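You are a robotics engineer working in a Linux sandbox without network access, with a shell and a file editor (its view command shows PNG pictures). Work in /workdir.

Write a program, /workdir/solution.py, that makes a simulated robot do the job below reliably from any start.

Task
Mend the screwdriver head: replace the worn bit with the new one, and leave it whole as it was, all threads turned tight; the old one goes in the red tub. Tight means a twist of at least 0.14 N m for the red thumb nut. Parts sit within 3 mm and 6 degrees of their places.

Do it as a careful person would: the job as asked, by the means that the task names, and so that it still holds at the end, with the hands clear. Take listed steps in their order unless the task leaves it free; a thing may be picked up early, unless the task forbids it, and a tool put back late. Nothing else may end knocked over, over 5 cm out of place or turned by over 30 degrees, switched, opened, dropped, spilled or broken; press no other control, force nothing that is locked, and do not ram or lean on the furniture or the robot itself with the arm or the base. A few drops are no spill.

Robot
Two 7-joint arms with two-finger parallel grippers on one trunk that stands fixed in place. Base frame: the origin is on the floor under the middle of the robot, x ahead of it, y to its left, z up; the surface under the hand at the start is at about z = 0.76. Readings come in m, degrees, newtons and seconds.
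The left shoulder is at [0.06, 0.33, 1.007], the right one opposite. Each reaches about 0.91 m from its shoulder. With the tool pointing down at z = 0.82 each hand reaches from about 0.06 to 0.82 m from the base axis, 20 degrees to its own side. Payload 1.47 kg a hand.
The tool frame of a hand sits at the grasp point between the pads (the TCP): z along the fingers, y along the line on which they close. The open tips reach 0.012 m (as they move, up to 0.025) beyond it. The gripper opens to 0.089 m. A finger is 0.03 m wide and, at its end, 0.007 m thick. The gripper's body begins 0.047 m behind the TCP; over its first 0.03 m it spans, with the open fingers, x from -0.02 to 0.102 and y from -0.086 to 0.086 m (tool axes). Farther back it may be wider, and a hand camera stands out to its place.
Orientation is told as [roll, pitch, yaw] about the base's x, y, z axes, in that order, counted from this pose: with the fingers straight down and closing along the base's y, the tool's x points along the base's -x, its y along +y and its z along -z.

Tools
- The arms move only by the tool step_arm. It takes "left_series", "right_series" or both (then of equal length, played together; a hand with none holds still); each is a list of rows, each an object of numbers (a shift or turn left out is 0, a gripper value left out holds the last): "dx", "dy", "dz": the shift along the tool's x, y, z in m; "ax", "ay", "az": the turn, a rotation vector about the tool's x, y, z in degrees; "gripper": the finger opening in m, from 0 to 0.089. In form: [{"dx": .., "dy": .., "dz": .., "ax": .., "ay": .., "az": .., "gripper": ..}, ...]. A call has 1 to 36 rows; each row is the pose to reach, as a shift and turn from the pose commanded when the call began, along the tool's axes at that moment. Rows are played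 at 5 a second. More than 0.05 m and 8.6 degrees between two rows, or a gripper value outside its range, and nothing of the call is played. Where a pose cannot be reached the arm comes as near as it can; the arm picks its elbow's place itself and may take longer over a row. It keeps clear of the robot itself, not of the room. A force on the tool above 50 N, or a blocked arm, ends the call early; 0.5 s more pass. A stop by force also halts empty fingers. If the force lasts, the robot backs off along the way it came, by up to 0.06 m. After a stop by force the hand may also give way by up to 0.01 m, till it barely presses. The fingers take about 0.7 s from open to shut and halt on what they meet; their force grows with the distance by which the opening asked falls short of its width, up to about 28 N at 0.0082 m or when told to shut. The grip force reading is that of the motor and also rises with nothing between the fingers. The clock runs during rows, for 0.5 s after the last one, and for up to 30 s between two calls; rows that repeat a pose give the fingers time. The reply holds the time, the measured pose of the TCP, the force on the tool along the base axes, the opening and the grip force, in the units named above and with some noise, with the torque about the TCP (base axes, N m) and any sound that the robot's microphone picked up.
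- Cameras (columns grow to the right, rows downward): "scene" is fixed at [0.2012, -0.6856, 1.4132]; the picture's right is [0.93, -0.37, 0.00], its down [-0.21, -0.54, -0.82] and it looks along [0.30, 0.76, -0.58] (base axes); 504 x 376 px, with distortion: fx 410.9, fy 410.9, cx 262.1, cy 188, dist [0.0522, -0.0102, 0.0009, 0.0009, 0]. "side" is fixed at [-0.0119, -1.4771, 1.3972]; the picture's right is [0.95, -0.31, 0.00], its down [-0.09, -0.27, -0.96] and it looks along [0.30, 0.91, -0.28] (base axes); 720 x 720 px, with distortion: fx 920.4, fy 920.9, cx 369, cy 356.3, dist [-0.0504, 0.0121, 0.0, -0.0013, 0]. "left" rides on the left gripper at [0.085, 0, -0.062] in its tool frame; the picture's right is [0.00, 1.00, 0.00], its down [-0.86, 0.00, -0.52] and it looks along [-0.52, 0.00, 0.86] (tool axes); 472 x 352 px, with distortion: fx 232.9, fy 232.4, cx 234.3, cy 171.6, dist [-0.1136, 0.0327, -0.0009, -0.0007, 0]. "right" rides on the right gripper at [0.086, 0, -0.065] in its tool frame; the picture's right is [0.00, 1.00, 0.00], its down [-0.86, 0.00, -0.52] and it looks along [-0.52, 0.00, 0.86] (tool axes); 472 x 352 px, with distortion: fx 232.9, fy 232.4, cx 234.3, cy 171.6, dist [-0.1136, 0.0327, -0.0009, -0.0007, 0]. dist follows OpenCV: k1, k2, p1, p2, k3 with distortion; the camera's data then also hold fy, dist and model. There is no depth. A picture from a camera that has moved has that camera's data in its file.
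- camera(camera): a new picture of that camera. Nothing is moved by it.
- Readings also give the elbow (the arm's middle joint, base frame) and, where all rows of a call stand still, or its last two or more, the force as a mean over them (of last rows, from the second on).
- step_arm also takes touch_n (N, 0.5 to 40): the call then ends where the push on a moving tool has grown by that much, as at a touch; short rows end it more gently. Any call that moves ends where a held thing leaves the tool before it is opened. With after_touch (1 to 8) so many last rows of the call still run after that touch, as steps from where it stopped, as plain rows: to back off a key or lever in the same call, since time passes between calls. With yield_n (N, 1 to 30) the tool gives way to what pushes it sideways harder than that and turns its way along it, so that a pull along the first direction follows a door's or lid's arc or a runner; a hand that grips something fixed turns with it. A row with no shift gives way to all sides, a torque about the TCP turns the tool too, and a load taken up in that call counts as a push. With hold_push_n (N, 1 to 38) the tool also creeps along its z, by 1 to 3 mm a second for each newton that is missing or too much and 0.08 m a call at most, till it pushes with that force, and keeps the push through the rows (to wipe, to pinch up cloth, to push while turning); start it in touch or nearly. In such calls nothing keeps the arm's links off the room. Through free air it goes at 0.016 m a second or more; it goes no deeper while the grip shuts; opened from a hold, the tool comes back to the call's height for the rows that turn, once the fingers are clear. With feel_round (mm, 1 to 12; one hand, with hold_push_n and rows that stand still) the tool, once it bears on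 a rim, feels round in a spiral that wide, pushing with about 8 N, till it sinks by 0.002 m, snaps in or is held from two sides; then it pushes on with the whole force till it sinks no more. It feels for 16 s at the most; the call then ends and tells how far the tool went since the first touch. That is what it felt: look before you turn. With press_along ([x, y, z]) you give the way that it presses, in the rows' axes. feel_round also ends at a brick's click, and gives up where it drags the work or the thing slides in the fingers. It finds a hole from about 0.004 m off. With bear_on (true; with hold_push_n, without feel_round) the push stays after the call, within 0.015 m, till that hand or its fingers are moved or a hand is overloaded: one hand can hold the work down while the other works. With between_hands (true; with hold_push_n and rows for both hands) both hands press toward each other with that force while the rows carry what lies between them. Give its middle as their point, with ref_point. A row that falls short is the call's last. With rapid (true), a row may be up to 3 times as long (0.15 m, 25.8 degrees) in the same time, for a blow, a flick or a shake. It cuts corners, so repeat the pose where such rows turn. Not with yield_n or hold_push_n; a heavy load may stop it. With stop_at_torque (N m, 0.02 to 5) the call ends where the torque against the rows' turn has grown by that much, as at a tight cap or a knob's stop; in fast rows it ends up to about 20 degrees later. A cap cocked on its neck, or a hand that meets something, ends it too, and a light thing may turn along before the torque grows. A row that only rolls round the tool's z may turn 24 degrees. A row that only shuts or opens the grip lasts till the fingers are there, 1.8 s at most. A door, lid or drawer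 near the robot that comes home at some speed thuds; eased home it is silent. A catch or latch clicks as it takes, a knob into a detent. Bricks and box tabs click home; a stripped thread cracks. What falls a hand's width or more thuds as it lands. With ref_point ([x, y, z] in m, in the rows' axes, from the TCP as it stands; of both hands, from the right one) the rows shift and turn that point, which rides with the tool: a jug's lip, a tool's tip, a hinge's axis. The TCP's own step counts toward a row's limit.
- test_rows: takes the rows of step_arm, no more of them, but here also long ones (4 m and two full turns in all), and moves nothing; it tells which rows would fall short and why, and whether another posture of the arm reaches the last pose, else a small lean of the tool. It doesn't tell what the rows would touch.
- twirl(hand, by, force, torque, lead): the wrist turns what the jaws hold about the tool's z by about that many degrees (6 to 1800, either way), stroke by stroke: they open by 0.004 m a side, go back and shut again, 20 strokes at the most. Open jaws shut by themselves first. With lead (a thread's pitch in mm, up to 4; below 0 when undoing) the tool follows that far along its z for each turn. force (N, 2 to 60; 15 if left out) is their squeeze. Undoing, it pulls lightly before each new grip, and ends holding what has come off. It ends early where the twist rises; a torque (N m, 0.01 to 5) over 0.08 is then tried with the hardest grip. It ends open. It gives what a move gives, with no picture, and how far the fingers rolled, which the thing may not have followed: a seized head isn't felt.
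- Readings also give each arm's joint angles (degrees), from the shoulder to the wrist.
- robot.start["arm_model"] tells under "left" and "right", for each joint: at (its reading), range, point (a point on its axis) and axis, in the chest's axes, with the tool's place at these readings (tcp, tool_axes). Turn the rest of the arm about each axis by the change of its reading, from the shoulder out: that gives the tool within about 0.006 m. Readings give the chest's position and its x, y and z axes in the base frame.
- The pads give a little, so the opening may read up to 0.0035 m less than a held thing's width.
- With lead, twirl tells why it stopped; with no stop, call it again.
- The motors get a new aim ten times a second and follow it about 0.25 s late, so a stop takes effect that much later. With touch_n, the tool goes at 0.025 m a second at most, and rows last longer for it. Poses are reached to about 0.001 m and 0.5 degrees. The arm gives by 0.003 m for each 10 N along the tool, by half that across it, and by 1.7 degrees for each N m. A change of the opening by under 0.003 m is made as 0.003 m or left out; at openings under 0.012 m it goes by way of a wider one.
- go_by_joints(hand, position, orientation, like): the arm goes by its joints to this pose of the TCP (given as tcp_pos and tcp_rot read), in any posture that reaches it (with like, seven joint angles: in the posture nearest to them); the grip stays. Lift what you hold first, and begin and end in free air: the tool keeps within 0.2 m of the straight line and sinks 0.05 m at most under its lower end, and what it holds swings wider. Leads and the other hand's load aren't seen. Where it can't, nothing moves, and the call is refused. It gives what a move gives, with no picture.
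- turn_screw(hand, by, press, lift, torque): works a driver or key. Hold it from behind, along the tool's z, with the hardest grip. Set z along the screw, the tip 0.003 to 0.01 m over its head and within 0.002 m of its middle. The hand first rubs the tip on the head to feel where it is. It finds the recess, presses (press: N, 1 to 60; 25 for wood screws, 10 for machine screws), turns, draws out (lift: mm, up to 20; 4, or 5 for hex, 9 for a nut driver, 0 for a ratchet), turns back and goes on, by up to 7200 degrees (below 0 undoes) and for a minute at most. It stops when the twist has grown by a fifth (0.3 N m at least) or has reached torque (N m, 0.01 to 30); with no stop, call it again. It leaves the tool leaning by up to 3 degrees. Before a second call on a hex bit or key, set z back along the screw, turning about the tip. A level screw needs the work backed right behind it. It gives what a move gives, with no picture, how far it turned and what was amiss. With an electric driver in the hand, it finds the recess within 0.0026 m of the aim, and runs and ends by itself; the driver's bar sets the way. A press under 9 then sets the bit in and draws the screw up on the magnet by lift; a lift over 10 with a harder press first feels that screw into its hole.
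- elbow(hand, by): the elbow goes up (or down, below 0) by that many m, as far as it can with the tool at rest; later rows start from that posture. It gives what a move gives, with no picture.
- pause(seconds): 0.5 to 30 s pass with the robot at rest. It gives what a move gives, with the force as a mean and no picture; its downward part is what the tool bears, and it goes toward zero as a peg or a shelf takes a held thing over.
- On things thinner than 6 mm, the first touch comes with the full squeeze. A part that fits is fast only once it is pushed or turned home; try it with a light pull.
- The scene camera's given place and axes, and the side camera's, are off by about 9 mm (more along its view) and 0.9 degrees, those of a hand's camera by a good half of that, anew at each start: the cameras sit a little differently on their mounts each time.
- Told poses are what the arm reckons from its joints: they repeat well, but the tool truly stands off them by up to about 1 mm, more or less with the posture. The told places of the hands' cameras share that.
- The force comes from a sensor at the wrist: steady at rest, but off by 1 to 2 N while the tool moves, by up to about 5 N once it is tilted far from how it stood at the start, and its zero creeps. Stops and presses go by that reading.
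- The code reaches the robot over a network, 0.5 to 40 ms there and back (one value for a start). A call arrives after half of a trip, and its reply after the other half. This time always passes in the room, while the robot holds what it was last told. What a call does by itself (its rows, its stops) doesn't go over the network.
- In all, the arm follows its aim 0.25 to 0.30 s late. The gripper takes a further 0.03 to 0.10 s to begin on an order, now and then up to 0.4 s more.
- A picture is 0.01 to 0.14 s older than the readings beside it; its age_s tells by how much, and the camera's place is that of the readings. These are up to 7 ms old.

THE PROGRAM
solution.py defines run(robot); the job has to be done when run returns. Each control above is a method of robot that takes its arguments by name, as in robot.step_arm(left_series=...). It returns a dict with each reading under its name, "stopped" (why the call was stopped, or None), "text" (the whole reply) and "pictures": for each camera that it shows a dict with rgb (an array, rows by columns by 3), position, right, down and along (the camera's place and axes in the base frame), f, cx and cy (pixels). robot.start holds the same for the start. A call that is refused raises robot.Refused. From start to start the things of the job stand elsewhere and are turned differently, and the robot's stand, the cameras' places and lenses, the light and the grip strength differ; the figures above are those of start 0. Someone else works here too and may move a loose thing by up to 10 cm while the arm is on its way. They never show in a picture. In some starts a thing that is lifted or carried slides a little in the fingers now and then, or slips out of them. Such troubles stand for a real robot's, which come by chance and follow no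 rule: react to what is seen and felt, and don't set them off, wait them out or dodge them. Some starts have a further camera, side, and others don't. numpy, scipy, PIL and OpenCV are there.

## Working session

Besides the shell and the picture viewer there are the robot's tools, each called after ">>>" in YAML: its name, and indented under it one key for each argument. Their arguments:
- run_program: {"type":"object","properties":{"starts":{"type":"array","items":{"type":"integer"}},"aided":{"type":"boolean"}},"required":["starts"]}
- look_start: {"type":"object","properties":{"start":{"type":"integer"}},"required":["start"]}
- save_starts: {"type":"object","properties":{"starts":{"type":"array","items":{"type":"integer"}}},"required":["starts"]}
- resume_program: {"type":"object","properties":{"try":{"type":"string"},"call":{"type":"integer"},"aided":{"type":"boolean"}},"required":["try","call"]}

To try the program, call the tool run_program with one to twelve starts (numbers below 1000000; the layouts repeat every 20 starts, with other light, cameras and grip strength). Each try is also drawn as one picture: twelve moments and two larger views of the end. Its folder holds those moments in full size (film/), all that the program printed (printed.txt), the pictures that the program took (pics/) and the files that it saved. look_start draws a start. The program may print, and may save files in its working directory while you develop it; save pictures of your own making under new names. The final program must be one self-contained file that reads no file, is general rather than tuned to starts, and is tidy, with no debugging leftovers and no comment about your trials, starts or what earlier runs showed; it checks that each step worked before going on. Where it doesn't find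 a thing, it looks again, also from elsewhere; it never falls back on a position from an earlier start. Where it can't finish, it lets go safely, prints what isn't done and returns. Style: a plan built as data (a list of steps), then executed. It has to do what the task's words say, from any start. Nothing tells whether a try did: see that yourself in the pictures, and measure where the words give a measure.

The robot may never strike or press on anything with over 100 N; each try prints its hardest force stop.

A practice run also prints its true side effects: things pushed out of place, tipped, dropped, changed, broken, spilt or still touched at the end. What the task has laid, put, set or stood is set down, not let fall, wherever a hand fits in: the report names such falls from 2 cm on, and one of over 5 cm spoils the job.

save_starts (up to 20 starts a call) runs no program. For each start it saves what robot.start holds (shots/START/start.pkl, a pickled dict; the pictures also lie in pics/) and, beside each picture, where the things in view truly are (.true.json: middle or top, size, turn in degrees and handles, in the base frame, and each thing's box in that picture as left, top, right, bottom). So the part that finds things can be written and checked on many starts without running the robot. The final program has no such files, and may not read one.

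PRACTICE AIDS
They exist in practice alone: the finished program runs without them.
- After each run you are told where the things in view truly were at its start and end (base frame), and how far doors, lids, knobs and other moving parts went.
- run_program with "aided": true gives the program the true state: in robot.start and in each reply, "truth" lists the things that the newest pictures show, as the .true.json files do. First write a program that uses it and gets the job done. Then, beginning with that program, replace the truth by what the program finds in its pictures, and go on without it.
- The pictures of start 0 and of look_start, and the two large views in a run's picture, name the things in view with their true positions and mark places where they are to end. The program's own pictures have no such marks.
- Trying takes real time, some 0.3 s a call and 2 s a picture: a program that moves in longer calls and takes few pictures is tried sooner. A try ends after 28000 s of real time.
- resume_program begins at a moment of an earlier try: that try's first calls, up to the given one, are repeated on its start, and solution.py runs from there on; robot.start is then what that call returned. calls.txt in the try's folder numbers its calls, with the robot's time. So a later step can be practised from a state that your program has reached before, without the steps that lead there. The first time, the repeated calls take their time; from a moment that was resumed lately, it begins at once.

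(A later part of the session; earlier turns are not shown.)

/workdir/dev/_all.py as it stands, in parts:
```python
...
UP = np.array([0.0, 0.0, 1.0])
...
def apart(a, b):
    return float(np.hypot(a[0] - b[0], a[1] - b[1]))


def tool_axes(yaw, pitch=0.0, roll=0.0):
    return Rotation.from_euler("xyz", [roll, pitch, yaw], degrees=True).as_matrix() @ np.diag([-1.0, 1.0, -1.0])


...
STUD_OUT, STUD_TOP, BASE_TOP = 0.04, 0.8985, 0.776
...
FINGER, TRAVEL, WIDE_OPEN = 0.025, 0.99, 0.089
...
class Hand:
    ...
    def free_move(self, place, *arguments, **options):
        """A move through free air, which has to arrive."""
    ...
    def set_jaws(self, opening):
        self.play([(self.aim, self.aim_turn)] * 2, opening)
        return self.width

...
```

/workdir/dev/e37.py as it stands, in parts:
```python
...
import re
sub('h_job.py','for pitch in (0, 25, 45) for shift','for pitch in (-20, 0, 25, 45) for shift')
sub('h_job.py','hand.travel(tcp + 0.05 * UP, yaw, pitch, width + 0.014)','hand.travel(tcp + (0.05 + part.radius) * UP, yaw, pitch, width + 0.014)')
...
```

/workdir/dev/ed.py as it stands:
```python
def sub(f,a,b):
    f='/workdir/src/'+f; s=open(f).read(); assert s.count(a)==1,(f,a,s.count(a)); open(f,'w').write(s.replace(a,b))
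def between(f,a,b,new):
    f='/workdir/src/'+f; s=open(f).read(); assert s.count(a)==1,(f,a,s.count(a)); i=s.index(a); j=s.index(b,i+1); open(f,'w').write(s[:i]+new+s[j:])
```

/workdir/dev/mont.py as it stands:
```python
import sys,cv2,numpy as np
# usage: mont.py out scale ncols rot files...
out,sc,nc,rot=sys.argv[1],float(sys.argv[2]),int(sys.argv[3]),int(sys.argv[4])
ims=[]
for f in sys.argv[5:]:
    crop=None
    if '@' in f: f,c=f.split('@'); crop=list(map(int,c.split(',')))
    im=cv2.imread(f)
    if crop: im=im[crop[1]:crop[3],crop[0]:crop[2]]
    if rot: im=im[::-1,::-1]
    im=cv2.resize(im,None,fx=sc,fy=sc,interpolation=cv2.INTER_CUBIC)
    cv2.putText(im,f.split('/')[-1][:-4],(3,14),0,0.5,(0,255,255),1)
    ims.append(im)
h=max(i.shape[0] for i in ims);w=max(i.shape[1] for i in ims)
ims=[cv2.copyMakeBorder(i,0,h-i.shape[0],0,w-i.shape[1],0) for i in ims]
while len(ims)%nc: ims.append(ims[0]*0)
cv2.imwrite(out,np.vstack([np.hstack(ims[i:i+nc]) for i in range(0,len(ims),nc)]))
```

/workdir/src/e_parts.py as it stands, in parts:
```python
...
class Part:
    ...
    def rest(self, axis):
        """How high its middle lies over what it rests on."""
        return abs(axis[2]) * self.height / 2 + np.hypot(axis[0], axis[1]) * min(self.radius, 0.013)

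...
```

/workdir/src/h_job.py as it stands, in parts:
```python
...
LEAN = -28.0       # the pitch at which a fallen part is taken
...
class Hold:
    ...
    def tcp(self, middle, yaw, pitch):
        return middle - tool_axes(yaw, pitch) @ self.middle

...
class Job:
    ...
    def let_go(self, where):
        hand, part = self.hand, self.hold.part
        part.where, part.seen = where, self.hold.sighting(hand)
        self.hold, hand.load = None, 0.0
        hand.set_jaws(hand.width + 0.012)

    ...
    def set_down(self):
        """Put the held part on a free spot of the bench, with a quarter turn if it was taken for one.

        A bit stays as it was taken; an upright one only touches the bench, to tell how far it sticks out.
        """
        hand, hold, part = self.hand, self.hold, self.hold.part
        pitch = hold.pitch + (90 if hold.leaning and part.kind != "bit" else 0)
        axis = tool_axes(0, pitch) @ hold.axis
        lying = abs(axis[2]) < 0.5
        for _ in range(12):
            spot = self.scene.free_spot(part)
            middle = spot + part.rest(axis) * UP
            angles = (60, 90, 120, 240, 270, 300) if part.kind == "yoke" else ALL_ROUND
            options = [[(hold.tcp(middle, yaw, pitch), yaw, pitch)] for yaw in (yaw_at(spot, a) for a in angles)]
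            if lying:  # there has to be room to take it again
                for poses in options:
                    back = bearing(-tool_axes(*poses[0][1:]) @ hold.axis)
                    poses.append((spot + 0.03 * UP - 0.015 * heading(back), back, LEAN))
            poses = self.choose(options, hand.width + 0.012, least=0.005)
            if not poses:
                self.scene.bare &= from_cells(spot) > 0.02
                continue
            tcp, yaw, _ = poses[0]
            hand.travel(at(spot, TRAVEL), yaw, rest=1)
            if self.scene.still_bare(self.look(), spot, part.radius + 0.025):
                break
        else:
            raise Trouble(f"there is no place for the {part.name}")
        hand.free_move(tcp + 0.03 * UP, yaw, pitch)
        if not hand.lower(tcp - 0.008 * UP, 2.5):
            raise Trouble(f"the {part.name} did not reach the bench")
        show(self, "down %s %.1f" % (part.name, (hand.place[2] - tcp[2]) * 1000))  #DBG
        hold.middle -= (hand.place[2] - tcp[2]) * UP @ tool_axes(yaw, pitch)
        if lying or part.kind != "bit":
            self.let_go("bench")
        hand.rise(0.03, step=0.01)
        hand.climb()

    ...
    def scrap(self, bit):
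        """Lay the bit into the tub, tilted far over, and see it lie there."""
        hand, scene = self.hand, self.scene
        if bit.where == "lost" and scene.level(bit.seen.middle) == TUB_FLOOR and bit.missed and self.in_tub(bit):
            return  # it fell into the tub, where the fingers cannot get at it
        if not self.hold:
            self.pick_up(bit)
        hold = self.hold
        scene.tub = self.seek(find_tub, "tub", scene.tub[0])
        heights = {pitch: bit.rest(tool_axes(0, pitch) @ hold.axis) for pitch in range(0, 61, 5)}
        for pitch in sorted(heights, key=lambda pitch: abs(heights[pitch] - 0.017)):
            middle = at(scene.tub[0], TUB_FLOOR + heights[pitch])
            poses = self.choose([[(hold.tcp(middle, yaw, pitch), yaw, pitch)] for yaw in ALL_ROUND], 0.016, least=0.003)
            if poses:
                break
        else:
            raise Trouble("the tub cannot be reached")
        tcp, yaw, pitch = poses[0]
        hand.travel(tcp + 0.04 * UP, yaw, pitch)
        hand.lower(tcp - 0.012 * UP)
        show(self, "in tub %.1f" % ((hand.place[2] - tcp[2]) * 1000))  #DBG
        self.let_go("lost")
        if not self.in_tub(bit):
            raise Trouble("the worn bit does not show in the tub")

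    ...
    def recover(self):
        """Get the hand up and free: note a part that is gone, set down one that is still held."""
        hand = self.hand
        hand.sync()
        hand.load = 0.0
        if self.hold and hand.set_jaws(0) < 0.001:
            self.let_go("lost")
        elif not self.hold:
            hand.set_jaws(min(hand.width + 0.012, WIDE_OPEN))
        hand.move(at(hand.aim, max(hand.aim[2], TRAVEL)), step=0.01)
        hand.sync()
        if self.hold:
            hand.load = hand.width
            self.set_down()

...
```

>>> run_program:
  starts: [52,53,54,55,56,57,58,59,60,61,62,63]

```text
start 52: the program ran to its end; ended at 1026 s after 639 calls; force stops 0; side effects: none; picture: runs/034_start52/film.png
truly, at the start (base frame, m): service stand middle [0.615, 0.001, 0.83], turned -76.0 degrees; new bit middle [0.614, -0.249, 0.8], turned -52.0 degrees; brass barrel middle [0.615, 0.001, 0.848], turned -76.0 degrees; nose yoke middle [0.607, -0.001, 0.897], turned -76.0 degrees; red thumb nut middle [0.606, 0.039, 0.891], turned -76.0 degrees; red thumb nut middle [0.625, -0.038, 0.891], turned -76.0 degrees; head scrap top [0.498, 0.32, 0.764], turned -70.0 degrees; red tub middle [0.498, 0.32, 0.777], turned -70.0 degrees; module holder middle [0.625, 0.447, 0.775], turned -81.0 degrees
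truly, at the end (base frame, m): service stand middle [0.615, 0.0, 0.83], turned -76.0 degrees; new bit middle [0.615, 0.0, 0.859], turned -96.0 degrees; brass barrel middle [0.616, 0.0, 0.848], turned -142.0 degrees; nose yoke middle [0.607, -0.001, 0.897], turned -76.0 degrees; red thumb nut middle [0.605, 0.039, 0.891], turned -179.0 degrees; red thumb nut middle [0.625, -0.038, 0.891], turned -155.0 degrees; head scrap top [0.498, 0.32, 0.764], turned -70.0 degrees; green bit stand middle [0.614, -0.249, 0.769], turned -52.0 degrees
truly, parts that move: screwdriver trigger turns from 0 (shut) to 3 (open) degrees: -0 at the start, -0 to -0 on the way, -0 at the end; separator door turns from 0 (shut) to 110 (open) degrees: 0 at the start, 0 to 0 on the way, 0 at the end; screwdriver direction switch slides from -4 (shut) to 4 (open) mm: -4 at the start, -4 to -4 on the way, -4 at the end; vibration dial turns from -110 (shut) to 110 (open) degrees: -0 at the start, -0 to -0 on the way, -0 at the end; feeder power switch turns from -24 (shut) to 24 (open) degrees: 24 at the start, 24 to 24 on the way, 24 at the end; test button slides from 0 (shut) to 2 (open) mm: -0 at the start, -0 to -0 on the way, -0 at the end
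The head is whole again with the new bit, and the worn bit lies in the tub.

start 53: the program ran to its end; ended at 355 s after 229 calls; force stops 1, the hardest at 50 N; side effects: none; picture: runs/034_start53/film.png
truly, at the start (base frame, m): service stand middle [0.42, -0.146, 0.83], turned -126.0 degrees; new bit middle [0.481, -0.439, 0.8], turned -87.0 degrees; brass barrel middle [0.42, -0.146, 0.848], turned -126.0 degrees; nose yoke middle [0.414, -0.141, 0.897], turned -126.0 degrees; red thumb nut middle [0.444, -0.114, 0.891], turned -126.0 degrees; red thumb nut middle [0.397, -0.178, 0.891], turned -126.0 degrees; head scrap top [0.441, 0.116, 0.764], turned -85.0 degrees; red tub middle [0.441, 0.116, 0.777], turned -85.0 degrees; module holder middle [0.634, 0.248, 0.775], turned -91.0 degrees
truly, at the end (base frame, m): service stand middle [0.42, -0.146, 0.83], turned -126.0 degrees; new bit middle [0.481, -0.439, 0.8], turned -87.0 degrees; return spring middle [0.547, -0.27, 0.793], turned -142.0 degrees; brass barrel middle [0.42, -0.146, 0.848], turned -125.0 degrees; nose yoke middle [0.347, -0.332, 0.784], turned -153.0 degrees; black collar middle [0.542, -0.271, 0.773], turned -141.0 degrees; red thumb nut middle [0.461, -0.301, 0.766], turned -148.0 degrees; red thumb nut middle [0.55, -0.053, 0.766], turned -135.0 degrees; worn bit middle [0.549, -0.269, 0.793], turned -142.0 degrees; head scrap top [0.441, 0.116, 0.764], turned -85.0 degrees; screwdriver head leaflet middle [0.779, -0.189, 0.893], turned -91.0 degrees; tape strip middle [0.619, -0.325, 0.76], turned -94.0 degrees; round sticker middle [0.67, -0.264, 0.76], turned -24.0 degrees; green bit stand middle [0.481, -0.439, 0.769], turned -87.0 degrees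; torn foam tray middle [0.704, -0.486, 0.767], turned -97.0 degrees
truly, parts that move: separator door turns from 0 (shut) to 110 (open) degrees: 0 at the start, 0 to 0 on the way, 0 at the end; vibration dial turns from -110 (shut) to 110 (open) degrees: -0 at the start, -0 to -0 on the way, -0 at the end; screwdriver trigger turns from 0 (shut) to 3 (open) degrees: -0 at the start, -0 to -0 on the way, -0 at the end; feeder power switch turns from -24 (shut) to 24 (open) degrees: 24 at the start, 24 to 24 on the way, 24 at the end; screwdriver direction switch slides from -4 (shut) to 4 (open) mm: -4 at the start, -4 to -4 on the way, -4 at the end
take_off barrel: the part slipped in the fingers
take_off barrel: the arm fell short of its aim
take_off barrel: the arm fell short of its aim
take_off barrel: a move was stopped: stopped in row 4 (right hand): the force on the tool passed its limit at 50 N (the readings are from after the stop); the commanded pose is now the measured one
take_off barrel: the arm fell short of its aim
take_off barrel: the arm fell short of its aim
take_off barrel: the arm fell short of its aim
take_off barrel: the arm fell short of its aim
Not done: take_off barrel, take_off spring, take_off collar, scrap worn bit, fit new bit, fit collar, fit spring, fit barrel, fit yoke, screw_on second nut, screw_on first nut, withdraw

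start 54: the program ran to its end; ended at 966 s after 588 calls; force stops 0; side effects: none; picture: runs/034_start54/film.png
truly, at the start (base frame, m): service stand middle [0.552, -0.105, 0.83], turned -143.0 degrees; new bit middle [0.49, -0.347, 0.8], turned -90.0 degrees; brass barrel middle [0.552, -0.105, 0.848], turned -143.0 degrees; nose yoke middle [0.547, -0.098, 0.897], turned -143.0 degrees; red thumb nut middle [0.584, -0.08, 0.891], turned -143.0 degrees; red thumb nut middle [0.52, -0.129, 0.891], turned -143.0 degrees; head scrap top [0.484, 0.207, 0.764], turned -80.0 degrees; red tub middle [0.484, 0.207, 0.777], turned -80.0 degrees
truly, at the end (base frame, m): service stand middle [0.552, -0.105, 0.83], turned -143.0 degrees; new bit middle [0.552, -0.105, 0.859], turned 157.0 degrees; brass barrel middle [0.553, -0.105, 0.848], turned 129.0 degrees; nose yoke middle [0.548, -0.097, 0.897], turned -143.0 degrees; red thumb nut middle [0.584, -0.081, 0.891], turned 123.0 degrees; red thumb nut middle [0.521, -0.129, 0.891], turned -117.0 degrees; worn bit middle [0.486, 0.199, 0.767], turned -166.0 degrees; head scrap top [0.484, 0.207, 0.764], turned -80.0 degrees; green bit stand middle [0.49, -0.347, 0.769], turned -90.0 degrees; tape strip middle [0.62, -0.254, 0.76], turned -94.0 degrees
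truly, parts that move: separator door turns from 0 (shut) to 110 (open) degrees: 0 at the start, 0 to 0 on the way, 0 at the end; vibration dial turns from -110 (shut) to 110 (open) degrees: -0 at the start, -0 to -0 on the way, -0 at the end; feeder power switch turns from -24 (shut) to 24 (open) degrees: 24 at the start, 24 to 24 on the way, 24 at the end; screwdriver trigger turns from 0 (shut) to 3 (open) degrees: -0 at the start, -0 to -0 on the way, -0 at the end; screwdriver direction switch slides from -4 (shut) to 4 (open) mm: -4 at the start, -4 to -4 on the way, -4 at the end
The head is whole again with the new bit, and the worn bit lies in the tub.

start 55: the program ran to its end; ended at 1037 s after 647 calls; force stops 0; side effects: none; picture: runs/034_start55/film.png
truly, at the start (base frame, m): service stand middle [0.432, -0.219, 0.83], turned -104.0 degrees; new bit middle [0.441, -0.461, 0.8], turned -105.0 degrees; brass barrel middle [0.432, -0.219, 0.848], turned -104.0 degrees; nose yoke middle [0.423, -0.217, 0.897], turned -104.0 degrees; red thumb nut middle [0.442, -0.18, 0.891], turned -104.0 degrees; red thumb nut middle [0.422, -0.258, 0.891], turned -104.0 degrees; head scrap top [0.42, 0.105, 0.764], turned -97.0 degrees; red tub middle [0.42, 0.105, 0.777], turned -97.0 degrees; green bit stand middle [0.441, -0.461, 0.769], turned -105.0 degrees
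truly, at the end (base frame, m): service stand middle [0.431, -0.22, 0.83], turned -105.0 degrees; new bit middle [0.431, -0.22, 0.859], turned -164.0 degrees; brass barrel middle [0.431, -0.22, 0.848], turned 173.0 degrees; nose yoke middle [0.424, -0.218, 0.897], turned -105.0 degrees; red thumb nut middle [0.441, -0.181, 0.891], turned 165.0 degrees; red thumb nut middle [0.421, -0.258, 0.891], turned -70.0 degrees; worn bit middle [0.421, 0.101, 0.767], turned -4.0 degrees; head scrap top [0.421, 0.105, 0.764], turned -97.0 degrees; tape strip middle [0.591, -0.335, 0.76], turned -91.0 degrees; green bit stand middle [0.441, -0.461, 0.769], turned -105.0 degrees; screwdriver head leaflet middle [0.729, -0.186, 0.893], turned -89.0 degrees
truly, parts that move: tester power switch turns from -24 (shut) to 24 (open) degrees: -24 at the start, -24 to -24 on the way, -24 at the end; test button slides from 0 (shut) to 2 (open) mm: -0 at the start, -0 to -0 on the way, -0 at the end; vibration dial turns from -110 (shut) to 110 (open) degrees: -0 at the start, -0 to -0 on the way, -0 at the end; screwdriver trigger turns from 0 (shut) to 3 (open) degrees: -0 at the start, -0 to -0 on the way, -0 at the end; screwdriver direction switch slides from -4 (shut) to 4 (open) mm: -4 at the start, -4 to -4 on the way, -4 at the end; change bit button slides from 0 (shut) to 2 (open) mm: -0 at the start, -0 to -0 on the way, -0 at the end
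The head is whole again with the new bit, and the worn bit lies in the tub.

start 56: the program ran to its end; ended at 1112 s after 780 calls; force stops 0; side effects: crumb tipped; picture: runs/034_start56/film.png
truly, at the start (base frame, m): service stand middle [0.569, -0.162, 0.83], turned -126.0 degrees; new bit middle [0.546, -0.334, 0.8], turned -105.0 degrees; brass barrel middle [0.569, -0.162, 0.848], turned -126.0 degrees; nose yoke middle [0.562, -0.157, 0.897], turned -126.0 degrees; red thumb nut middle [0.592, -0.129, 0.891], turned -126.0 degrees; red thumb nut middle [0.546, -0.194, 0.891], turned -126.0 degrees; head scrap top [0.548, 0.183, 0.764], turned -85.0 degrees; red tub middle [0.548, 0.183, 0.777], turned -85.0 degrees
truly, at the end (base frame, m): service stand middle [0.569, -0.162, 0.83], turned -126.0 degrees; new bit middle [0.746, -0.283, 0.763], turned -49.0 degrees; return spring middle [0.412, -0.195, 0.769], turned -129.0 degrees; brass barrel middle [0.553, -0.469, 0.785], turned -166.0 degrees; nose yoke middle [0.4, 0.078, 0.784], turned -101.0 degrees; black collar middle [0.426, -0.34, 0.771], turned -136.0 degrees; red thumb nut middle [0.414, -0.118, 0.766], turned -119.0 degrees; red thumb nut middle [0.445, -0.265, 0.766], turned -128.0 degrees; worn bit middle [0.548, 0.179, 0.767], turned 1.0 degrees; head scrap top [0.548, 0.183, 0.764], turned -85.0 degrees; separator door middle [0.824, -0.558, 0.974], turned to 0.0 degrees (shut 0.0, open 110.0); torn foam tray middle [0.815, -0.358, 0.767], turned -87.0 degrees; tape strip middle [0.704, -0.214, 0.76], turned -84.0 degrees; green bit stand middle [0.545, -0.333, 0.769], turned -105.0 degrees; round sticker middle [0.743, -0.146, 0.76], turned -14.0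 degrees; clear screw tube middle [0.712, -0.59, 0.823]
truly, parts that move: screwdriver direction switch slides from -4 (shut) to 4 (open) mm: -4 at the start, -4 to -4 on the way, -4 at the end; screwdriver trigger turns from 0 (shut) to 3 (open) degrees: -0 at the start, -0 to -0 on the way, -0 at the end; separator door turns from 0 (shut) to 110 (open) degrees: 0 at the start, 0 to 0 on the way, 0 at the end; tester power switch turns from -24 (shut) to 24 (open) degrees: -24 at the start, -24 to -24 on the way, -24 at the end; test button slides from 0 (shut) to 2 (open) mm: -0 at the start, -0 to -0 on the way, -0 at the end
fit new bit: the new bit does not go on
fit new bit: the new bit missed its place
fit new bit: the new bit is not in its place
fit new bit: the part slipped in the fingers
fit new bit: the fingers did not close on the new bit
fit new bit: the fingers did not close on the new bit
fit new bit: the fingers did not close on the new bit
fit new bit: the fingers did not close on the new bit
Not done: fit new bit, fit collar, fit spring, fit barrel, fit yoke, screw_on second nut, screw_on first nut, withdraw

start 57: the program ran to its end; ended at 1123 s after 684 calls; force stops 0; side effects: none; picture: runs/034_start57/film.png
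truly, at the start (base frame, m): service stand middle [0.573, -0.103, 0.83], turned -70.0 degrees; new bit middle [0.534, -0.398, 0.8], turned -103.0 degrees; brass barrel middle [0.573, -0.103, 0.848], turned -70.0 degrees; nose yoke middle [0.565, -0.105, 0.897], turned -70.0 degrees; red thumb nut middle [0.559, -0.065, 0.891], turned -70.0 degrees; red thumb nut middle [0.586, -0.14, 0.891], turned -70.0 degrees; head scrap top [0.572, 0.161, 0.764], turned -126.0 degrees; red tub middle [0.572, 0.161, 0.777], turned -126.0 degrees
truly, at the end (base frame, m): service stand middle [0.573, -0.103, 0.83], turned -70.0 degrees; new bit middle [0.573, -0.103, 0.859], turned 5.0 degrees; brass barrel middle [0.573, -0.102, 0.848], turned -136.0 degrees; nose yoke middle [0.566, -0.105, 0.897], turned -70.0 degrees; red thumb nut middle [0.559, -0.065, 0.891], turned -145.0 degrees; red thumb nut middle [0.586, -0.14, 0.891], turned -127.0 degrees; worn bit middle [0.571, 0.159, 0.767], turned -22.0 degrees; head scrap top [0.572, 0.161, 0.764], turned -126.0 degrees; screwdriver head leaflet middle [0.831, -0.177, 0.893], turned -95.0 degrees; tape strip middle [0.684, -0.315, 0.76], turned -97.0 degrees; green bit stand middle [0.533, -0.398, 0.769], turned -103.0 degrees; red tub middle [0.572, 0.161, 0.777], turned -126.0 degrees
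truly, parts that move: separator door turns from 0 (shut) to 110 (open) degrees: 0 at the start, 0 to 0 on the way, 0 at the end; screwdriver trigger turns from 0 (shut) to 3 (open) degrees: -0 at the start, -0 to -0 on the way, -0 at the end; screwdriver direction switch slides from -4 (shut) to 4 (open) mm: -4 at the start, -4 to -4 on the way, -4 at the end; tester power switch turns from -24 (shut) to 24 (open) degrees: -24 at the start, -24 to -24 on the way, -24 at the end; test button slides from 0 (shut) to 2 (open) mm: -0 at the start, -0 to -0 on the way, -0 at the end
fit new bit: the part slipped in the fingers
The head is whole again with the new bit, and the worn bit lies in the tub.

start 58: the program ran to its end; ended at 1012 s after 630 calls; force stops 0; side effects: none; picture: runs/034_start58/film.png
truly, at the start (base frame, m): service stand middle [0.39, -0.084, 0.83], turned -32.0 degrees; new bit middle [0.565, -0.289, 0.8], turned -119.0 degrees; brass barrel middle [0.39, -0.084, 0.848], turned -32.0 degrees; nose yoke middle [0.385, -0.091, 0.897], turned -32.0 degrees; red thumb nut middle [0.356, -0.063, 0.891], turned -32.0 degrees; red thumb nut middle [0.424, -0.104, 0.891], turned -32.0 degrees; head scrap top [0.474, 0.199, 0.764], turned -56.0 degrees; red tub middle [0.474, 0.199, 0.777], turned -56.0 degrees; green bit stand middle [0.565, -0.289, 0.769], turned -119.0 degrees
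truly, at the end (base frame, m): service stand middle [0.39, -0.084, 0.83], turned -32.0 degrees; new bit middle [0.39, -0.084, 0.859], turned 60.0 degrees; brass barrel middle [0.391, -0.083, 0.848], turned -136.0 degrees; nose yoke middle [0.386, -0.09, 0.897], turned -32.0 degrees; red thumb nut middle [0.356, -0.063, 0.891], turned -172.0 degrees; red thumb nut middle [0.424, -0.105, 0.891], turned 121.0 degrees; worn bit middle [0.478, 0.196, 0.767], turned 30.0 degrees; head scrap top [0.474, 0.199, 0.764], turned -56.0 degrees; green bit stand middle [0.565, -0.289, 0.769], turned -119.0 degrees; tape strip middle [0.654, -0.21, 0.76], turned -88.0 degrees; round sticker middle [0.697, -0.144, 0.76], turned -17.0 degrees
truly, parts that move: screwdriver trigger turns from 0 (shut) to 3 (open) degrees: -0 at the start, -0 to -0 on the way, -0 at the end; separator door turns from 0 (shut) to 110 (open) degrees: 0 at the start, 0 to 0 on the way, 0 at the end; screwdriver direction switch slides from -4 (shut) to 4 (open) mm: -4 at the start, -4 to -4 on the way, -4 at the end; tester power switch turns from -24 (shut) to 24 (open) degrees: -24 at the start, -24 to -24 on the way, -24 at the end; test button slides from 0 (shut) to 2 (open) mm: -0 at the start, -0 to -0 on the way, -0 at the end; manual feed button slides from 0 (shut) to 2 (open) mm: -0 at the start, -0 to -0 on the way, -0 at the end
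The head is whole again with the new bit, and the worn bit lies in the tub.

start 59: the program ran to its end; ended at 1148 s after 731 calls; force stops 0; side effects: none; picture: runs/034_start59/film.png
truly, at the start (base frame, m): service stand middle [0.364, -0.129, 0.83], turned -81.0 degrees; new bit middle [0.436, -0.302, 0.8], turned -131.0 degrees; brass barrel middle [0.364, -0.129, 0.848], turned -81.0 degrees; nose yoke middle [0.355, -0.13, 0.897], turned -81.0 degrees; red thumb nut middle [0.358, -0.089, 0.891], turned -81.0 degrees; red thumb nut middle [0.37, -0.168, 0.891], turned -81.0 degrees; head scrap top [0.481, 0.261, 0.764], turned -121.0 degrees; green bit stand middle [0.436, -0.302, 0.769], turned -131.0 degrees; red tub middle [0.481, 0.261, 0.777], turned -121.0 degrees; tape strip middle [0.604, -0.211, 0.76], turned -94.0 degrees; separator door middle [0.663, -0.57, 0.974], turned to 0.0 degrees (shut 0.0, open 110.0)
truly, at the end (base frame, m): service stand middle [0.363, -0.129, 0.83], turned -81.0 degrees; new bit middle [0.363, -0.129, 0.859], turned -168.0 degrees; brass barrel middle [0.363, -0.129, 0.848], turned -165.0 degrees; nose yoke middle [0.355, -0.13, 0.897], turned -81.0 degrees; red thumb nut middle [0.357, -0.09, 0.891], turned -179.0 degrees; red thumb nut middle [0.369, -0.169, 0.891], turned 173.0 degrees; worn bit middle [0.48, 0.259, 0.767], turned -30.0 degrees; head scrap top [0.481, 0.261, 0.764], turned -121.0 degrees; green bit stand middle [0.436, -0.302, 0.769], turned -131.0 degrees; tape strip middle [0.604, -0.211, 0.76], turned -94.0 degrees; separator door middle [0.663, -0.57, 0.974], turned to 0.0 degrees (shut 0.0, open 110.0); round sticker middle [0.655, -0.15, 0.76],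 turned -24.0 degrees
truly, parts that move: separator door turns from 0 (shut) to 110 (open) degrees: 0 at the start, 0 to 0 on the way, 0 at the end; screwdriver trigger turns from 0 (shut) to 3 (open) degrees: -0 at the start, -0 to -0 on the way, -0 at the end; change bit button slides from 0 (shut) to 2 (open) mm: -0 at the start, -0 to -0 on the way, -0 at the end; screwdriver direction switch slides from -4 (shut) to 4 (open) mm: -4 at the start, -4 to -4 on the way, -4 at the end; tester power switch turns from -24 (shut) to 24 (open) degrees: -24 at the start, -24 to -24 on the way, -24 at the end; test button slides from 0 (shut) to 2 (open) mm: -0 at the start, -0 to -0 on the way, -0 at the end
fit collar: the part slipped in the fingers
The head is whole again with the new bit, and the worn bit lies in the tub.

start 60: the program ran to its end; ended at 1062 s after 673 calls; force stops 0; side effects: none; picture: runs/034_start60/film.png
truly, at the start (base frame, m): service stand middle [0.567, -0.022, 0.83], turned -67.0 degrees; new bit middle [0.466, -0.333, 0.8], turned -76.0 degrees; brass barrel middle [0.567, -0.022, 0.848], turned -67.0 degrees; nose yoke middle [0.559, -0.026, 0.897], turned -67.0 degrees; red thumb nut middle [0.551, 0.014, 0.891], turned -67.0 degrees; red thumb nut middle [0.583, -0.059, 0.891], turned -67.0 degrees; head scrap top [0.416, 0.181, 0.764], turned -111.0 degrees; green bit stand middle [0.466, -0.333, 0.769], turned -76.0 degrees; red tub middle [0.416, 0.181, 0.777], turned -111.0 degrees; tape strip middle [0.63, -0.222, 0.76], turned -87.0 degrees
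truly, at the end (base frame, m): service stand middle [0.567, -0.023, 0.83], turned -67.0 degrees; new bit middle [0.567, -0.023, 0.859], turned -113.0 degrees; brass barrel middle [0.568, -0.023, 0.848], turned -141.0 degrees; nose yoke middle [0.559, -0.026, 0.897], turned -67.0 degrees; red thumb nut middle [0.551, 0.014, 0.891], turned -34.0 degrees; red thumb nut middle [0.582, -0.06, 0.891], turned -145.0 degrees; worn bit middle [0.415, 0.177, 0.767], turned 158.0 degrees; head scrap top [0.416, 0.181, 0.764], turned -111.0 degrees; green bit stand middle [0.465, -0.332, 0.769], turned -76.0 degrees; tape strip middle [0.63, -0.222, 0.76], turned -87.0 degrees
truly, parts that move: separator door turns from 0 (shut) to 110 (open) degrees: 0 at the start, 0 to 0 on the way, 0 at the end; vibration dial turns from -110 (shut) to 110 (open) degrees: -0 at the start, -0 to -0 on the way, -0 at the end; screwdriver trigger turns from 0 (shut) to 3 (open) degrees: -0 at the start, -0 to -0 on the way, -0 at the end; screwdriver direction switch slides from -4 (shut) to 4 (open) mm: -4 at the start, -4 to -4 on the way, -4 at the end
The head is whole again with the new bit, and the worn bit lies in the tub.

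start 61: the program ran to its end; ended at 1060 s after 663 calls; force stops 0; side effects: none; picture: runs/034_start61/film.png
truly, at the start (base frame, m): service stand middle [0.568, -0.207, 0.83], turned -116.0 degrees; new bit middle [0.514, -0.379, 0.8], turned -91.0 degrees; brass barrel middle [0.568, -0.207, 0.848], turned -116.0 degrees; nose yoke middle [0.56, -0.203, 0.897], turned -116.0 degrees; red thumb nut middle [0.586, -0.171, 0.891], turned -116.0 degrees; red thumb nut middle [0.55, -0.243, 0.891], turned -116.0 degrees; head scrap top [0.472, 0.163, 0.764], turned -102.0 degrees; separator door middle [0.721, -0.608, 0.974], turned to 0.0 degrees (shut 0.0, open 110.0); vibration dial middle [0.715, -0.676, 1.068], turned to -0.0 degrees (shut -110.0, open 110.0); green bit stand middle [0.514, -0.379, 0.769], turned -91.0 degrees; red tub middle [0.472, 0.163, 0.777], turned -102.0 degrees; clear screw tube middle [0.607, -0.631, 0.823]; screwdriver trigger middle [0.546, -0.637, 0.803], turned to -0.0 degrees (shut 0.0, open 3.0); auto-feed screwdriver middle [0.585, -0.585, 0.782], turned -138.0 degrees; screwdriver direction switch middle [0.498, -0.675, 0.8], slid to -0.004 (shut -0.004, open 0.004); screwdriver head leaflet middle [0.791, -0.091, 0.893], turned -86.0 degrees
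truly, at the end (base frame, m): service stand middle [0.568, -0.207, 0.83], turned -116.0 degrees; new bit middle [0.568, -0.207, 0.859], turned -163.0 degrees; brass barrel middle [0.568, -0.207, 0.848], turned 145.0 degrees; nose yoke middle [0.561, -0.203, 0.897], turned -116.0 degrees; red thumb nut middle [0.586, -0.171, 0.891], turned 144.0 degrees; red thumb nut middle [0.55, -0.243, 0.891], turned 34.0 degrees; worn bit middle [0.473, 0.159, 0.767], turned -14.0 degrees; head scrap top [0.472, 0.163, 0.764], turned -102.0 degrees; tape strip middle [0.629, -0.256, 0.76], turned -89.0 degrees; green bit stand middle [0.513, -0.379, 0.769], turned -91.0 degrees; round sticker middle [0.673, -0.191, 0.76], turned -18.0 degrees; screwdriver head leaflet middle [0.791, -0.091, 0.893], turned -86.0 degrees; torn foam tray middle [0.728, -0.408, 0.767], turned -92.0 degrees; separator door middle [0.721, -0.608, 0.974], turned to 0.0 degrees (shut 0.0, open 110.0)
truly, parts that move: separator door turns from 0 (shut) to 110 (open) degrees: 0 at the start, 0 to 0 on the way, 0 at the end; vibration dial turns from -110 (shut) to 110 (open) degrees: -0 at the start, -0 to -0 on the way, -0 at the end; screwdriver trigger turns from 0 (shut) to 3 (open) degrees: -0 at the start, -0 to -0 on the way, -0 at the end; screwdriver direction switch slides from -4 (shut) to 4 (open) mm: -4 at the start, -4 to -4 on the way, -4 at the end; tester power switch turns from -24 (shut) to 24 (open) degrees: -24 at the start, -24 to -24 on the way, -24 at the end; test button slides from 0 (shut) to 2 (open) mm: -0 at the start, -0 to -0 on the way, -0 at the end
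screw_on first nut: the part slipped in the fingers
The head is whole again with the new bit, and the worn bit lies in the tub.

start 62: the program ran to its end; ended at 947 s after 571 calls; force stops 0; side effects: none; picture: runs/034_start62/film.png
truly, at the start (base frame, m): service stand middle [0.451, -0.238, 0.83], turned -65.0 degrees; new bit middle [0.397, -0.403, 0.8], turned -123.0 degrees; brass barrel middle [0.451, -0.238, 0.848], turned -65.0 degrees; nose yoke middle [0.443, -0.242, 0.897], turned -65.0 degrees; red thumb nut middle [0.434, -0.202, 0.891], turned -65.0 degrees; red thumb nut middle [0.468, -0.275, 0.891], turned -65.0 degrees; head scrap top [0.434, 0.128, 0.764], turned -68.0 degrees; red tub middle [0.434, 0.128, 0.777], turned -68.0 degrees; vibration dial middle [0.646, -0.733, 1.068], turned to -0.0 degrees (shut -110.0, open 110.0); separator door middle [0.654, -0.666, 0.974], turned to 0.0 degrees (shut 0.0, open 110.0); feeder power switch middle [0.619, -0.804, 1.075], turned to 24.0 degrees (shut -24.0, open 24.0); module holder middle [0.557, 0.263, 0.775], turned -88.0 degrees; clear screw tube middle [0.539, -0.684, 0.823]; screwdriver head leaflet middle [0.738, -0.16, 0.893], turned -91.0 degrees; counter reset button middle [0.687, -0.791, 1.062], slid to -0.0 (shut 0.0, open 0.002); green bit stand middle [0.397, -0.403, 0.769], turned -123.0 degrees
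truly, at the end (base frame, m): service stand middle [0.451, -0.238, 0.83], turned -65.0 degrees; new bit middle [0.451, -0.238, 0.859], turned 37.0 degrees; brass barrel middle [0.452, -0.238, 0.848], turned -150.0 degrees; nose yoke middle [0.444, -0.242, 0.897], turned -65.0 degrees; red thumb nut middle [0.434, -0.202, 0.891], turned 44.0 degrees; red thumb nut middle [0.468, -0.275, 0.891], turned 101.0 degrees; worn bit middle [0.435, 0.125, 0.767], turned 15.0 degrees; head scrap top [0.434, 0.128, 0.764], turned -68.0 degrees; green bit stand middle [0.397, -0.403, 0.769], turned -123.0 degrees; tape strip middle [0.575, -0.31, 0.76], turned -91.0 degrees; round sticker middle [0.622, -0.247, 0.76], turned -21.0 degrees; screwdriver head leaflet middle [0.738, -0.16, 0.893], turned -91.0 degrees
truly, parts that move: vibration dial turns from -110 (shut) to 110 (open) degrees: -0 at the start, -0 to -0 on the way, -0 at the end; separator door turns from 0 (shut) to 110 (open) degrees: 0 at the start, 0 to 0 on the way, 0 at the end; feeder power switch turns from -24 (shut) to 24 (open) degrees: 24 at the start, 24 to 24 on the way, 24 at the end; counter reset button slides from 0 (shut) to 2 (open) mm: -0 at the start, -0 to -0 on the way, -0 at the end; screwdriver trigger turns from 0 (shut) to 3 (open) degrees: -0 at the start, -0 to -0 on the way, -0 at the end; screwdriver direction switch slides from -4 (shut) to 4 (open) mm: -4 at the start, -4 to -4 on the way, -4 at the end; tester power switch turns from -24 (shut) to 24 (open) degrees: -24 at the start, -24 to -24 on the way, -24 at the end; test button slides from 0 (shut) to 2 (open) mm: -0 at the start, -0 to -0 on the way, -0 at the end
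The head is whole again with the new bit, and the worn bit lies in the tub.

start 63: the program ran to its end; ended at 936 s after 571 calls; force stops 0; side effects: none; picture: runs/034_start63/film.png
truly, at the start (base frame, m): service stand middle [0.437, -0.195, 0.83], turned -82.0 degrees; new bit middle [0.428, -0.485, 0.8], turned -122.0 degrees; brass barrel middle [0.437, -0.195, 0.848], turned -82.0 degrees; nose yoke middle [0.428, -0.196, 0.897], turned -82.0 degrees; red thumb nut middle [0.431, -0.155, 0.891], turned -82.0 degrees; red thumb nut middle [0.442, -0.234, 0.891], turned -82.0 degrees; head scrap top [0.465, 0.052, 0.764], turned -77.0 degrees; red tub middle [0.465, 0.052, 0.777], turned -77.0 degrees
truly, at the end (base frame, m): service stand middle [0.437, -0.195, 0.83], turned -82.0 degrees; new bit middle [0.437, -0.194, 0.859], turned -147.0 degrees; brass barrel middle [0.437, -0.195, 0.848], turned -161.0 degrees; nose yoke middle [0.429, -0.195, 0.897], turned -82.0 degrees; red thumb nut middle [0.431, -0.155, 0.891], turned -166.0 degrees; red thumb nut middle [0.442, -0.234, 0.891], turned -36.0 degrees; worn bit middle [0.465, 0.05, 0.767], turned 16.0 degrees; head scrap top [0.465, 0.052, 0.764], turned -77.0 degrees; tape strip middle [0.597, -0.376, 0.76], turned -92.0 degrees; round sticker middle [0.646, -0.313, 0.76], turned -22.0 degrees; green bit stand middle [0.427, -0.485, 0.769], turned -122.0 degrees; screwdriver head leaflet middle [0.788, -0.221, 0.893], turned -93.0 degrees; red tub middle [0.465, 0.052, 0.777], turned -77.0 degrees
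truly, parts that move: test button slides from 0 (shut) to 2 (open) mm: -0 at the start, -0 to -0 on the way, -0 at the end; tester power switch turns from -24 (shut) to 24 (open) degrees: -24 at the start, -24 to -24 on the way, -24 at the end; separator door turns from 0 (shut) to 110 (open) degrees: 0 at the start, 0 to 0 on the way, 0 at the end; vibration dial turns from -110 (shut) to 110 (open) degrees: -0 at the start, -0 to -0 on the way, -0 at the end; screwdriver trigger turns from 0 (shut) to 3 (open) degrees: -0 at the start, -0 to -0 on the way, -0 at the end; feeder power switch turns from -24 (shut) to 24 (open) degrees: 24 at the start, 24 to 24 on the way, 24 at the end; screwdriver direction switch slides from -4 (shut) to 4 (open) mm: -4 at the start, -4 to -4 on the way, -4 at the end
The head is whole again with the new bit, and the worn bit lies in the tub.
```

```bash
cd /workdir; cp solution.py dev/sol_034.py; ls runs/034_start53/film runs/034_start53/pics | tr '\n' ' ' | cut -c1-900; echo; sed -n '170,229p' runs/034_start53/calls.txt | awk '{printf "%s:%s%s ", $1,$2, ($4=="step_arm"?"":"("$4")")}'
```

```text
runs/034_start53/film: 00_0s.png 01_22s.png 02_40s.png 03_65s.png 04_83s.png 05_105s.png 06_124s.png 07_163s.png 08_195s.png 09_246s.png 10_290s.png 11_355s.png  runs/034_start53/pics: 000_left.json 000_left.png 000_right.json 000_right.png 000_scene.json 000_scene.png 000_side.json 000_side.png 005_right.json 005_right.png 008_right.json 008_right.png 010_right.json 010_right.png 012_right.json 012_right.png 018_right.json 018_right.png 022_right.json 022_right.png 026_right.json 026_right.png 031_right.json 031_right.png 034_right.json 034_right.png 039_right.json 039_right.png 043_right.json 043_right.png 105_right.json 105_right.png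 116_right.json 116_right.png 172_right.json 172_right.png 182_right.json 182_right.png 194_right.json 194_right.png 204_right.json 204_right.png 216_right.json 216_right.png 222_right.json 222_right.png 229_right.json 229_right.png 234_right.json 234_righ

170:273.9(camera) 171:274.9 172:276.1 173:280.7 174:282.1 175:282.9 176:285.4 177:287.2 178:288.1 179:290.3 180:292.1 181:292.2(camera) 182:293.6 183:294.6 184:298.1 185:299.0 186:300.0 187:300.0(camera) 188:301.4 189:302.4 190:306.0 191:306.8 192:307.8 193:307.8(camera) 194:309.4 195:310.4 196:314.0 197:315.0 198:315.1(camera) 199:316.4 200:317.4 201:321.0 202:321.9 203:322.8 204:322.9(camera) 205:324.3 206:325.2 207:328.8 208:329.7 209:330.6 210:330.7(camera) 211:332.1 212:333.1 213:336.6 214:337.5 215:338.4 216:338.5(camera) 217:339.9 218:340.9 219:344.4 220:345.3 221:346.3 222:346.3(camera) 223:347.7 224:348.7 225:349.7 226:350.9 227:352.4 228:353.8 229:355.0 
```

View /workdir/runs/034_start53/film.png

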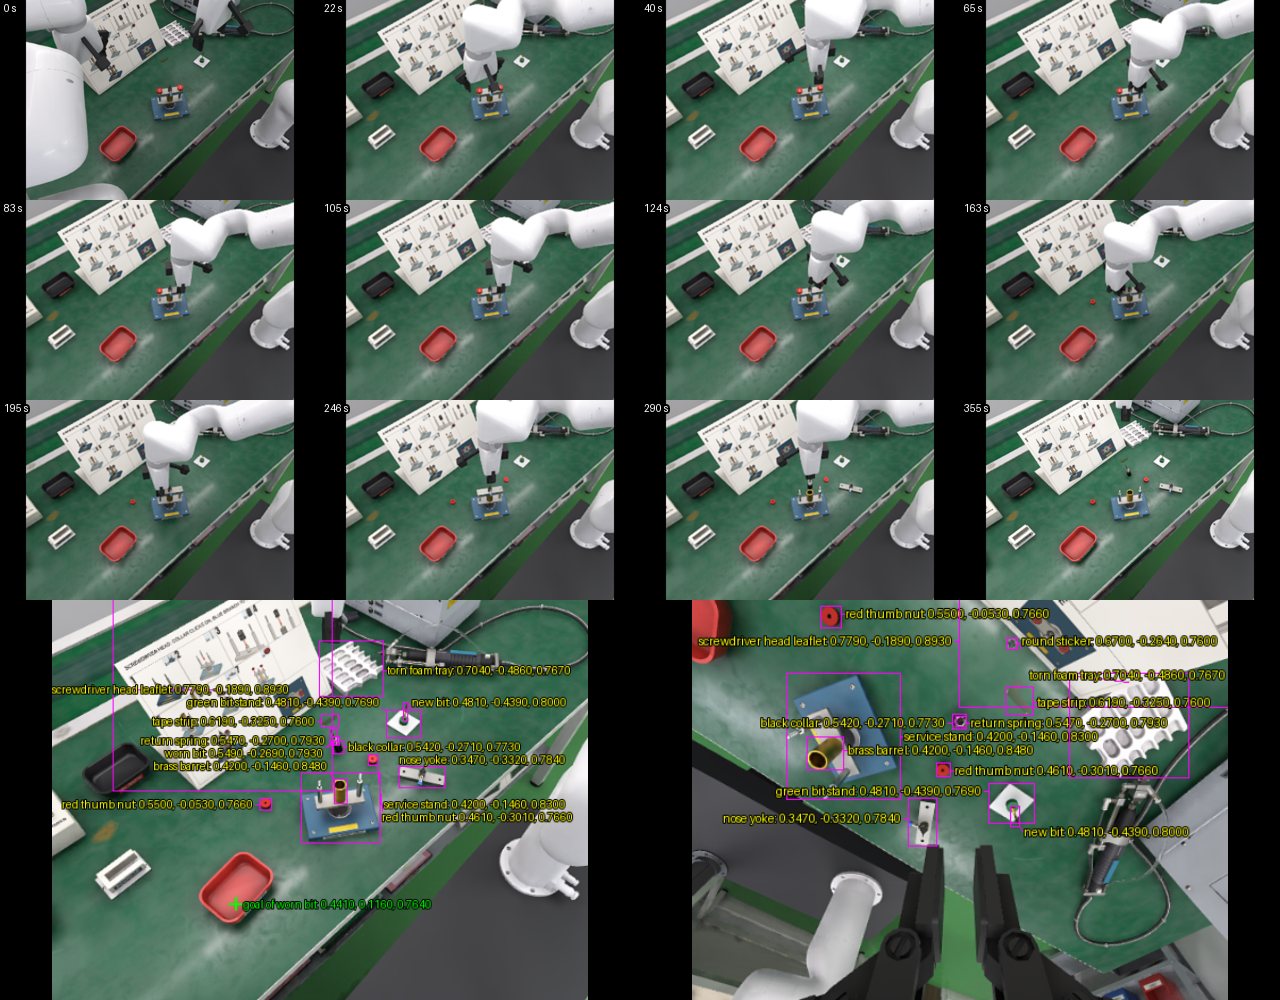

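```bash
cd /workdir/runs/034_start56; ls film | tr '\n' ' '; echo; grep camera calls.txt | awk '{printf "%s:%s ", $1,$2}' | cut -d' ' -f22-52; ls pics/*right.png | sed -n '23,53p' | sed 's/pics.//; s/_right.png//' | tr '\n' ' '; P=($(ls pics/*right.png | sed -n '25,34p' | sed 's/$/@136,60,336,290/')); python3 ../../dev/mont.py /tmp/m.png 1.25 5 0 ${P[@]}
```

```text
00_0s.png 01_34s.png 02_82s.png 03_121s.png 04_169s.png 05_267s.png 06_374s.png 07_571s.png 08_668s.png 09_783s.png 10_966s.png 11_1112s.png 
212:346.9 222:364.4 230:376.4 241:395.7 250:408.8 253:413.3 255:416.5 269:437.4 392:559.2 399:568.5 442:616.1 449:626.8 464:645.3 471:656.1 473:659.3 482:673.5 484:675.6 486:677.7 488:680.0 491:683.6 494:686.1 498:689.5 502:693.0 505:695.6 509:699.4 512:702.2 514:705.4 530:729.7 537:740.5 539:743.7 548:757.6
250 261 270 282 291 294 296 311 439 446 491 498 514 521 523 533 535 537 539 542 545 549 553 556 560 563 566 582 589 592 601 
```

View /tmp/m.png

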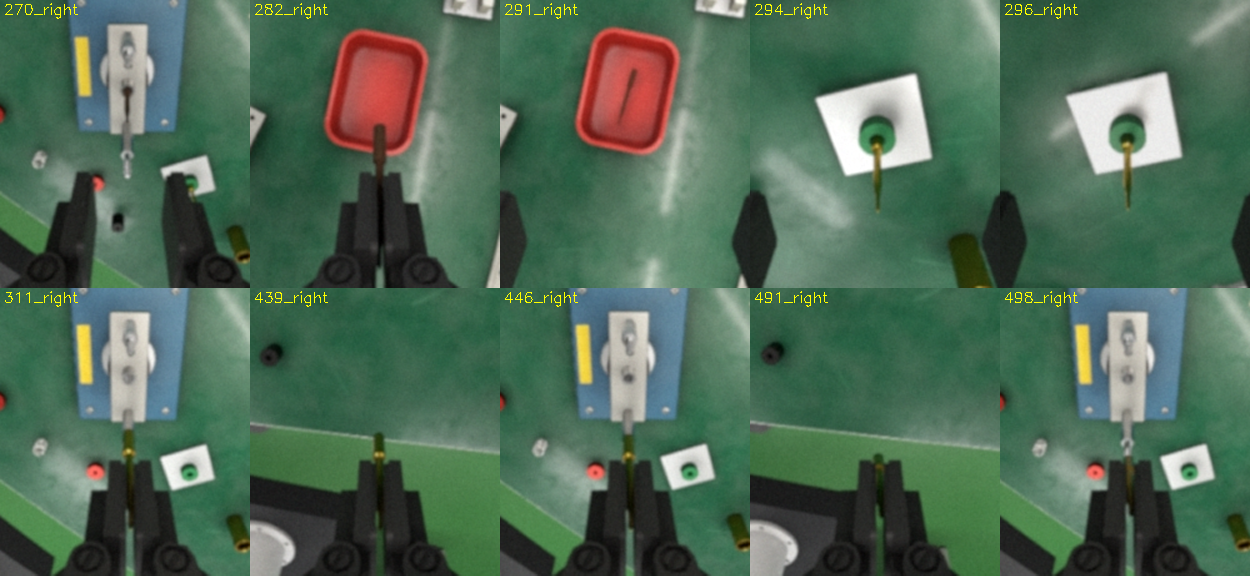

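```bash
cd /workdir/dev; cat > e38.py <<'E'
from ed import *
between('h_job.py','        """Put the held part on a free spot','        axis = tool_axes(0, pitch) @ hold.axis','''        """Put the held part on a free spot of the bench: a bit lying, others with a quarter turn if taken for one."""
        hand, hold, part = self.hand, self.hold, self.hold.part
        if part.kind == "bit":
            pitch = min((hold.pitch, LEAN, LEAN + 90), key=lambda pitch: part.rest(tool_axes(0, pitch) @ hold.axis))
        else:
            pitch = hold.pitch + 90 * hold.leaning
''')
sub('h_job.py','''        lying = abs(axis[2]) < 0.5
''','')
sub('h_job.py','            if lying:  # there has','            if abs(axis[2]) < 0.5:  # there has')
sub('h_job.py','''        hold.middle -= (hand.place[2] - tcp[2]) * UP @ tool_axes(yaw, pitch)
        if lying or part.kind != "bit":
            self.let_go("bench")
''','''        self.let_go("bench")
''')
sub('h_job.py','hand.free_move(tcp + 0.03 * UP, yaw, pitch)','hand.free_move(tcp + 0.04 * UP, yaw, pitch)')
between('h_job.py','        hand.load = 0.0\n        if self.hold and hand.set_jaws(0)','            self.let_go("lost")\n        elif not self.hold','''        at_stand = apart(hand.place, self.scene.stand.middle) < 0.08 and hand.place[2] < STUD_TOP + FINGER + 0.01 if self.hold else False
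        least = max(hand.load - 0.003, 0.001) if at_stand else 0.001  # there the fingers may have caught a stud or the bit instead
        hand.load = 0.0
        if self.hold and hand.set_jaws(0) < least:
''')
E
python3 e38.py; sed -n '/    def recover/,/    def attempt/p' ../src/h_job.py
```

```text
    def recover(self):
        """Get the hand up and free: note a part that is gone, set down one that is still held."""
        hand = self.hand
        hand.sync()
        at_stand = apart(hand.place, self.scene.stand.middle) < 0.08 and hand.place[2] < STUD_TOP + FINGER + 0.01 if self.hold else False
        least = max(hand.load - 0.003, 0.001) if at_stand else 0.001  # there the fingers may have caught a stud or the bit instead
        hand.load = 0.0
        if self.hold and hand.set_jaws(0) < least:
            self.let_go("lost")
        elif not self.hold:
            hand.set_jaws(min(hand.width + 0.012, WIDE_OPEN))
        hand.move(at(hand.aim, max(hand.aim[2], TRAVEL)), step=0.01)
        hand.sync()
        if self.hold:
            hand.load = hand.width
            self.set_down()

    def attempt(self, action, *names):
```

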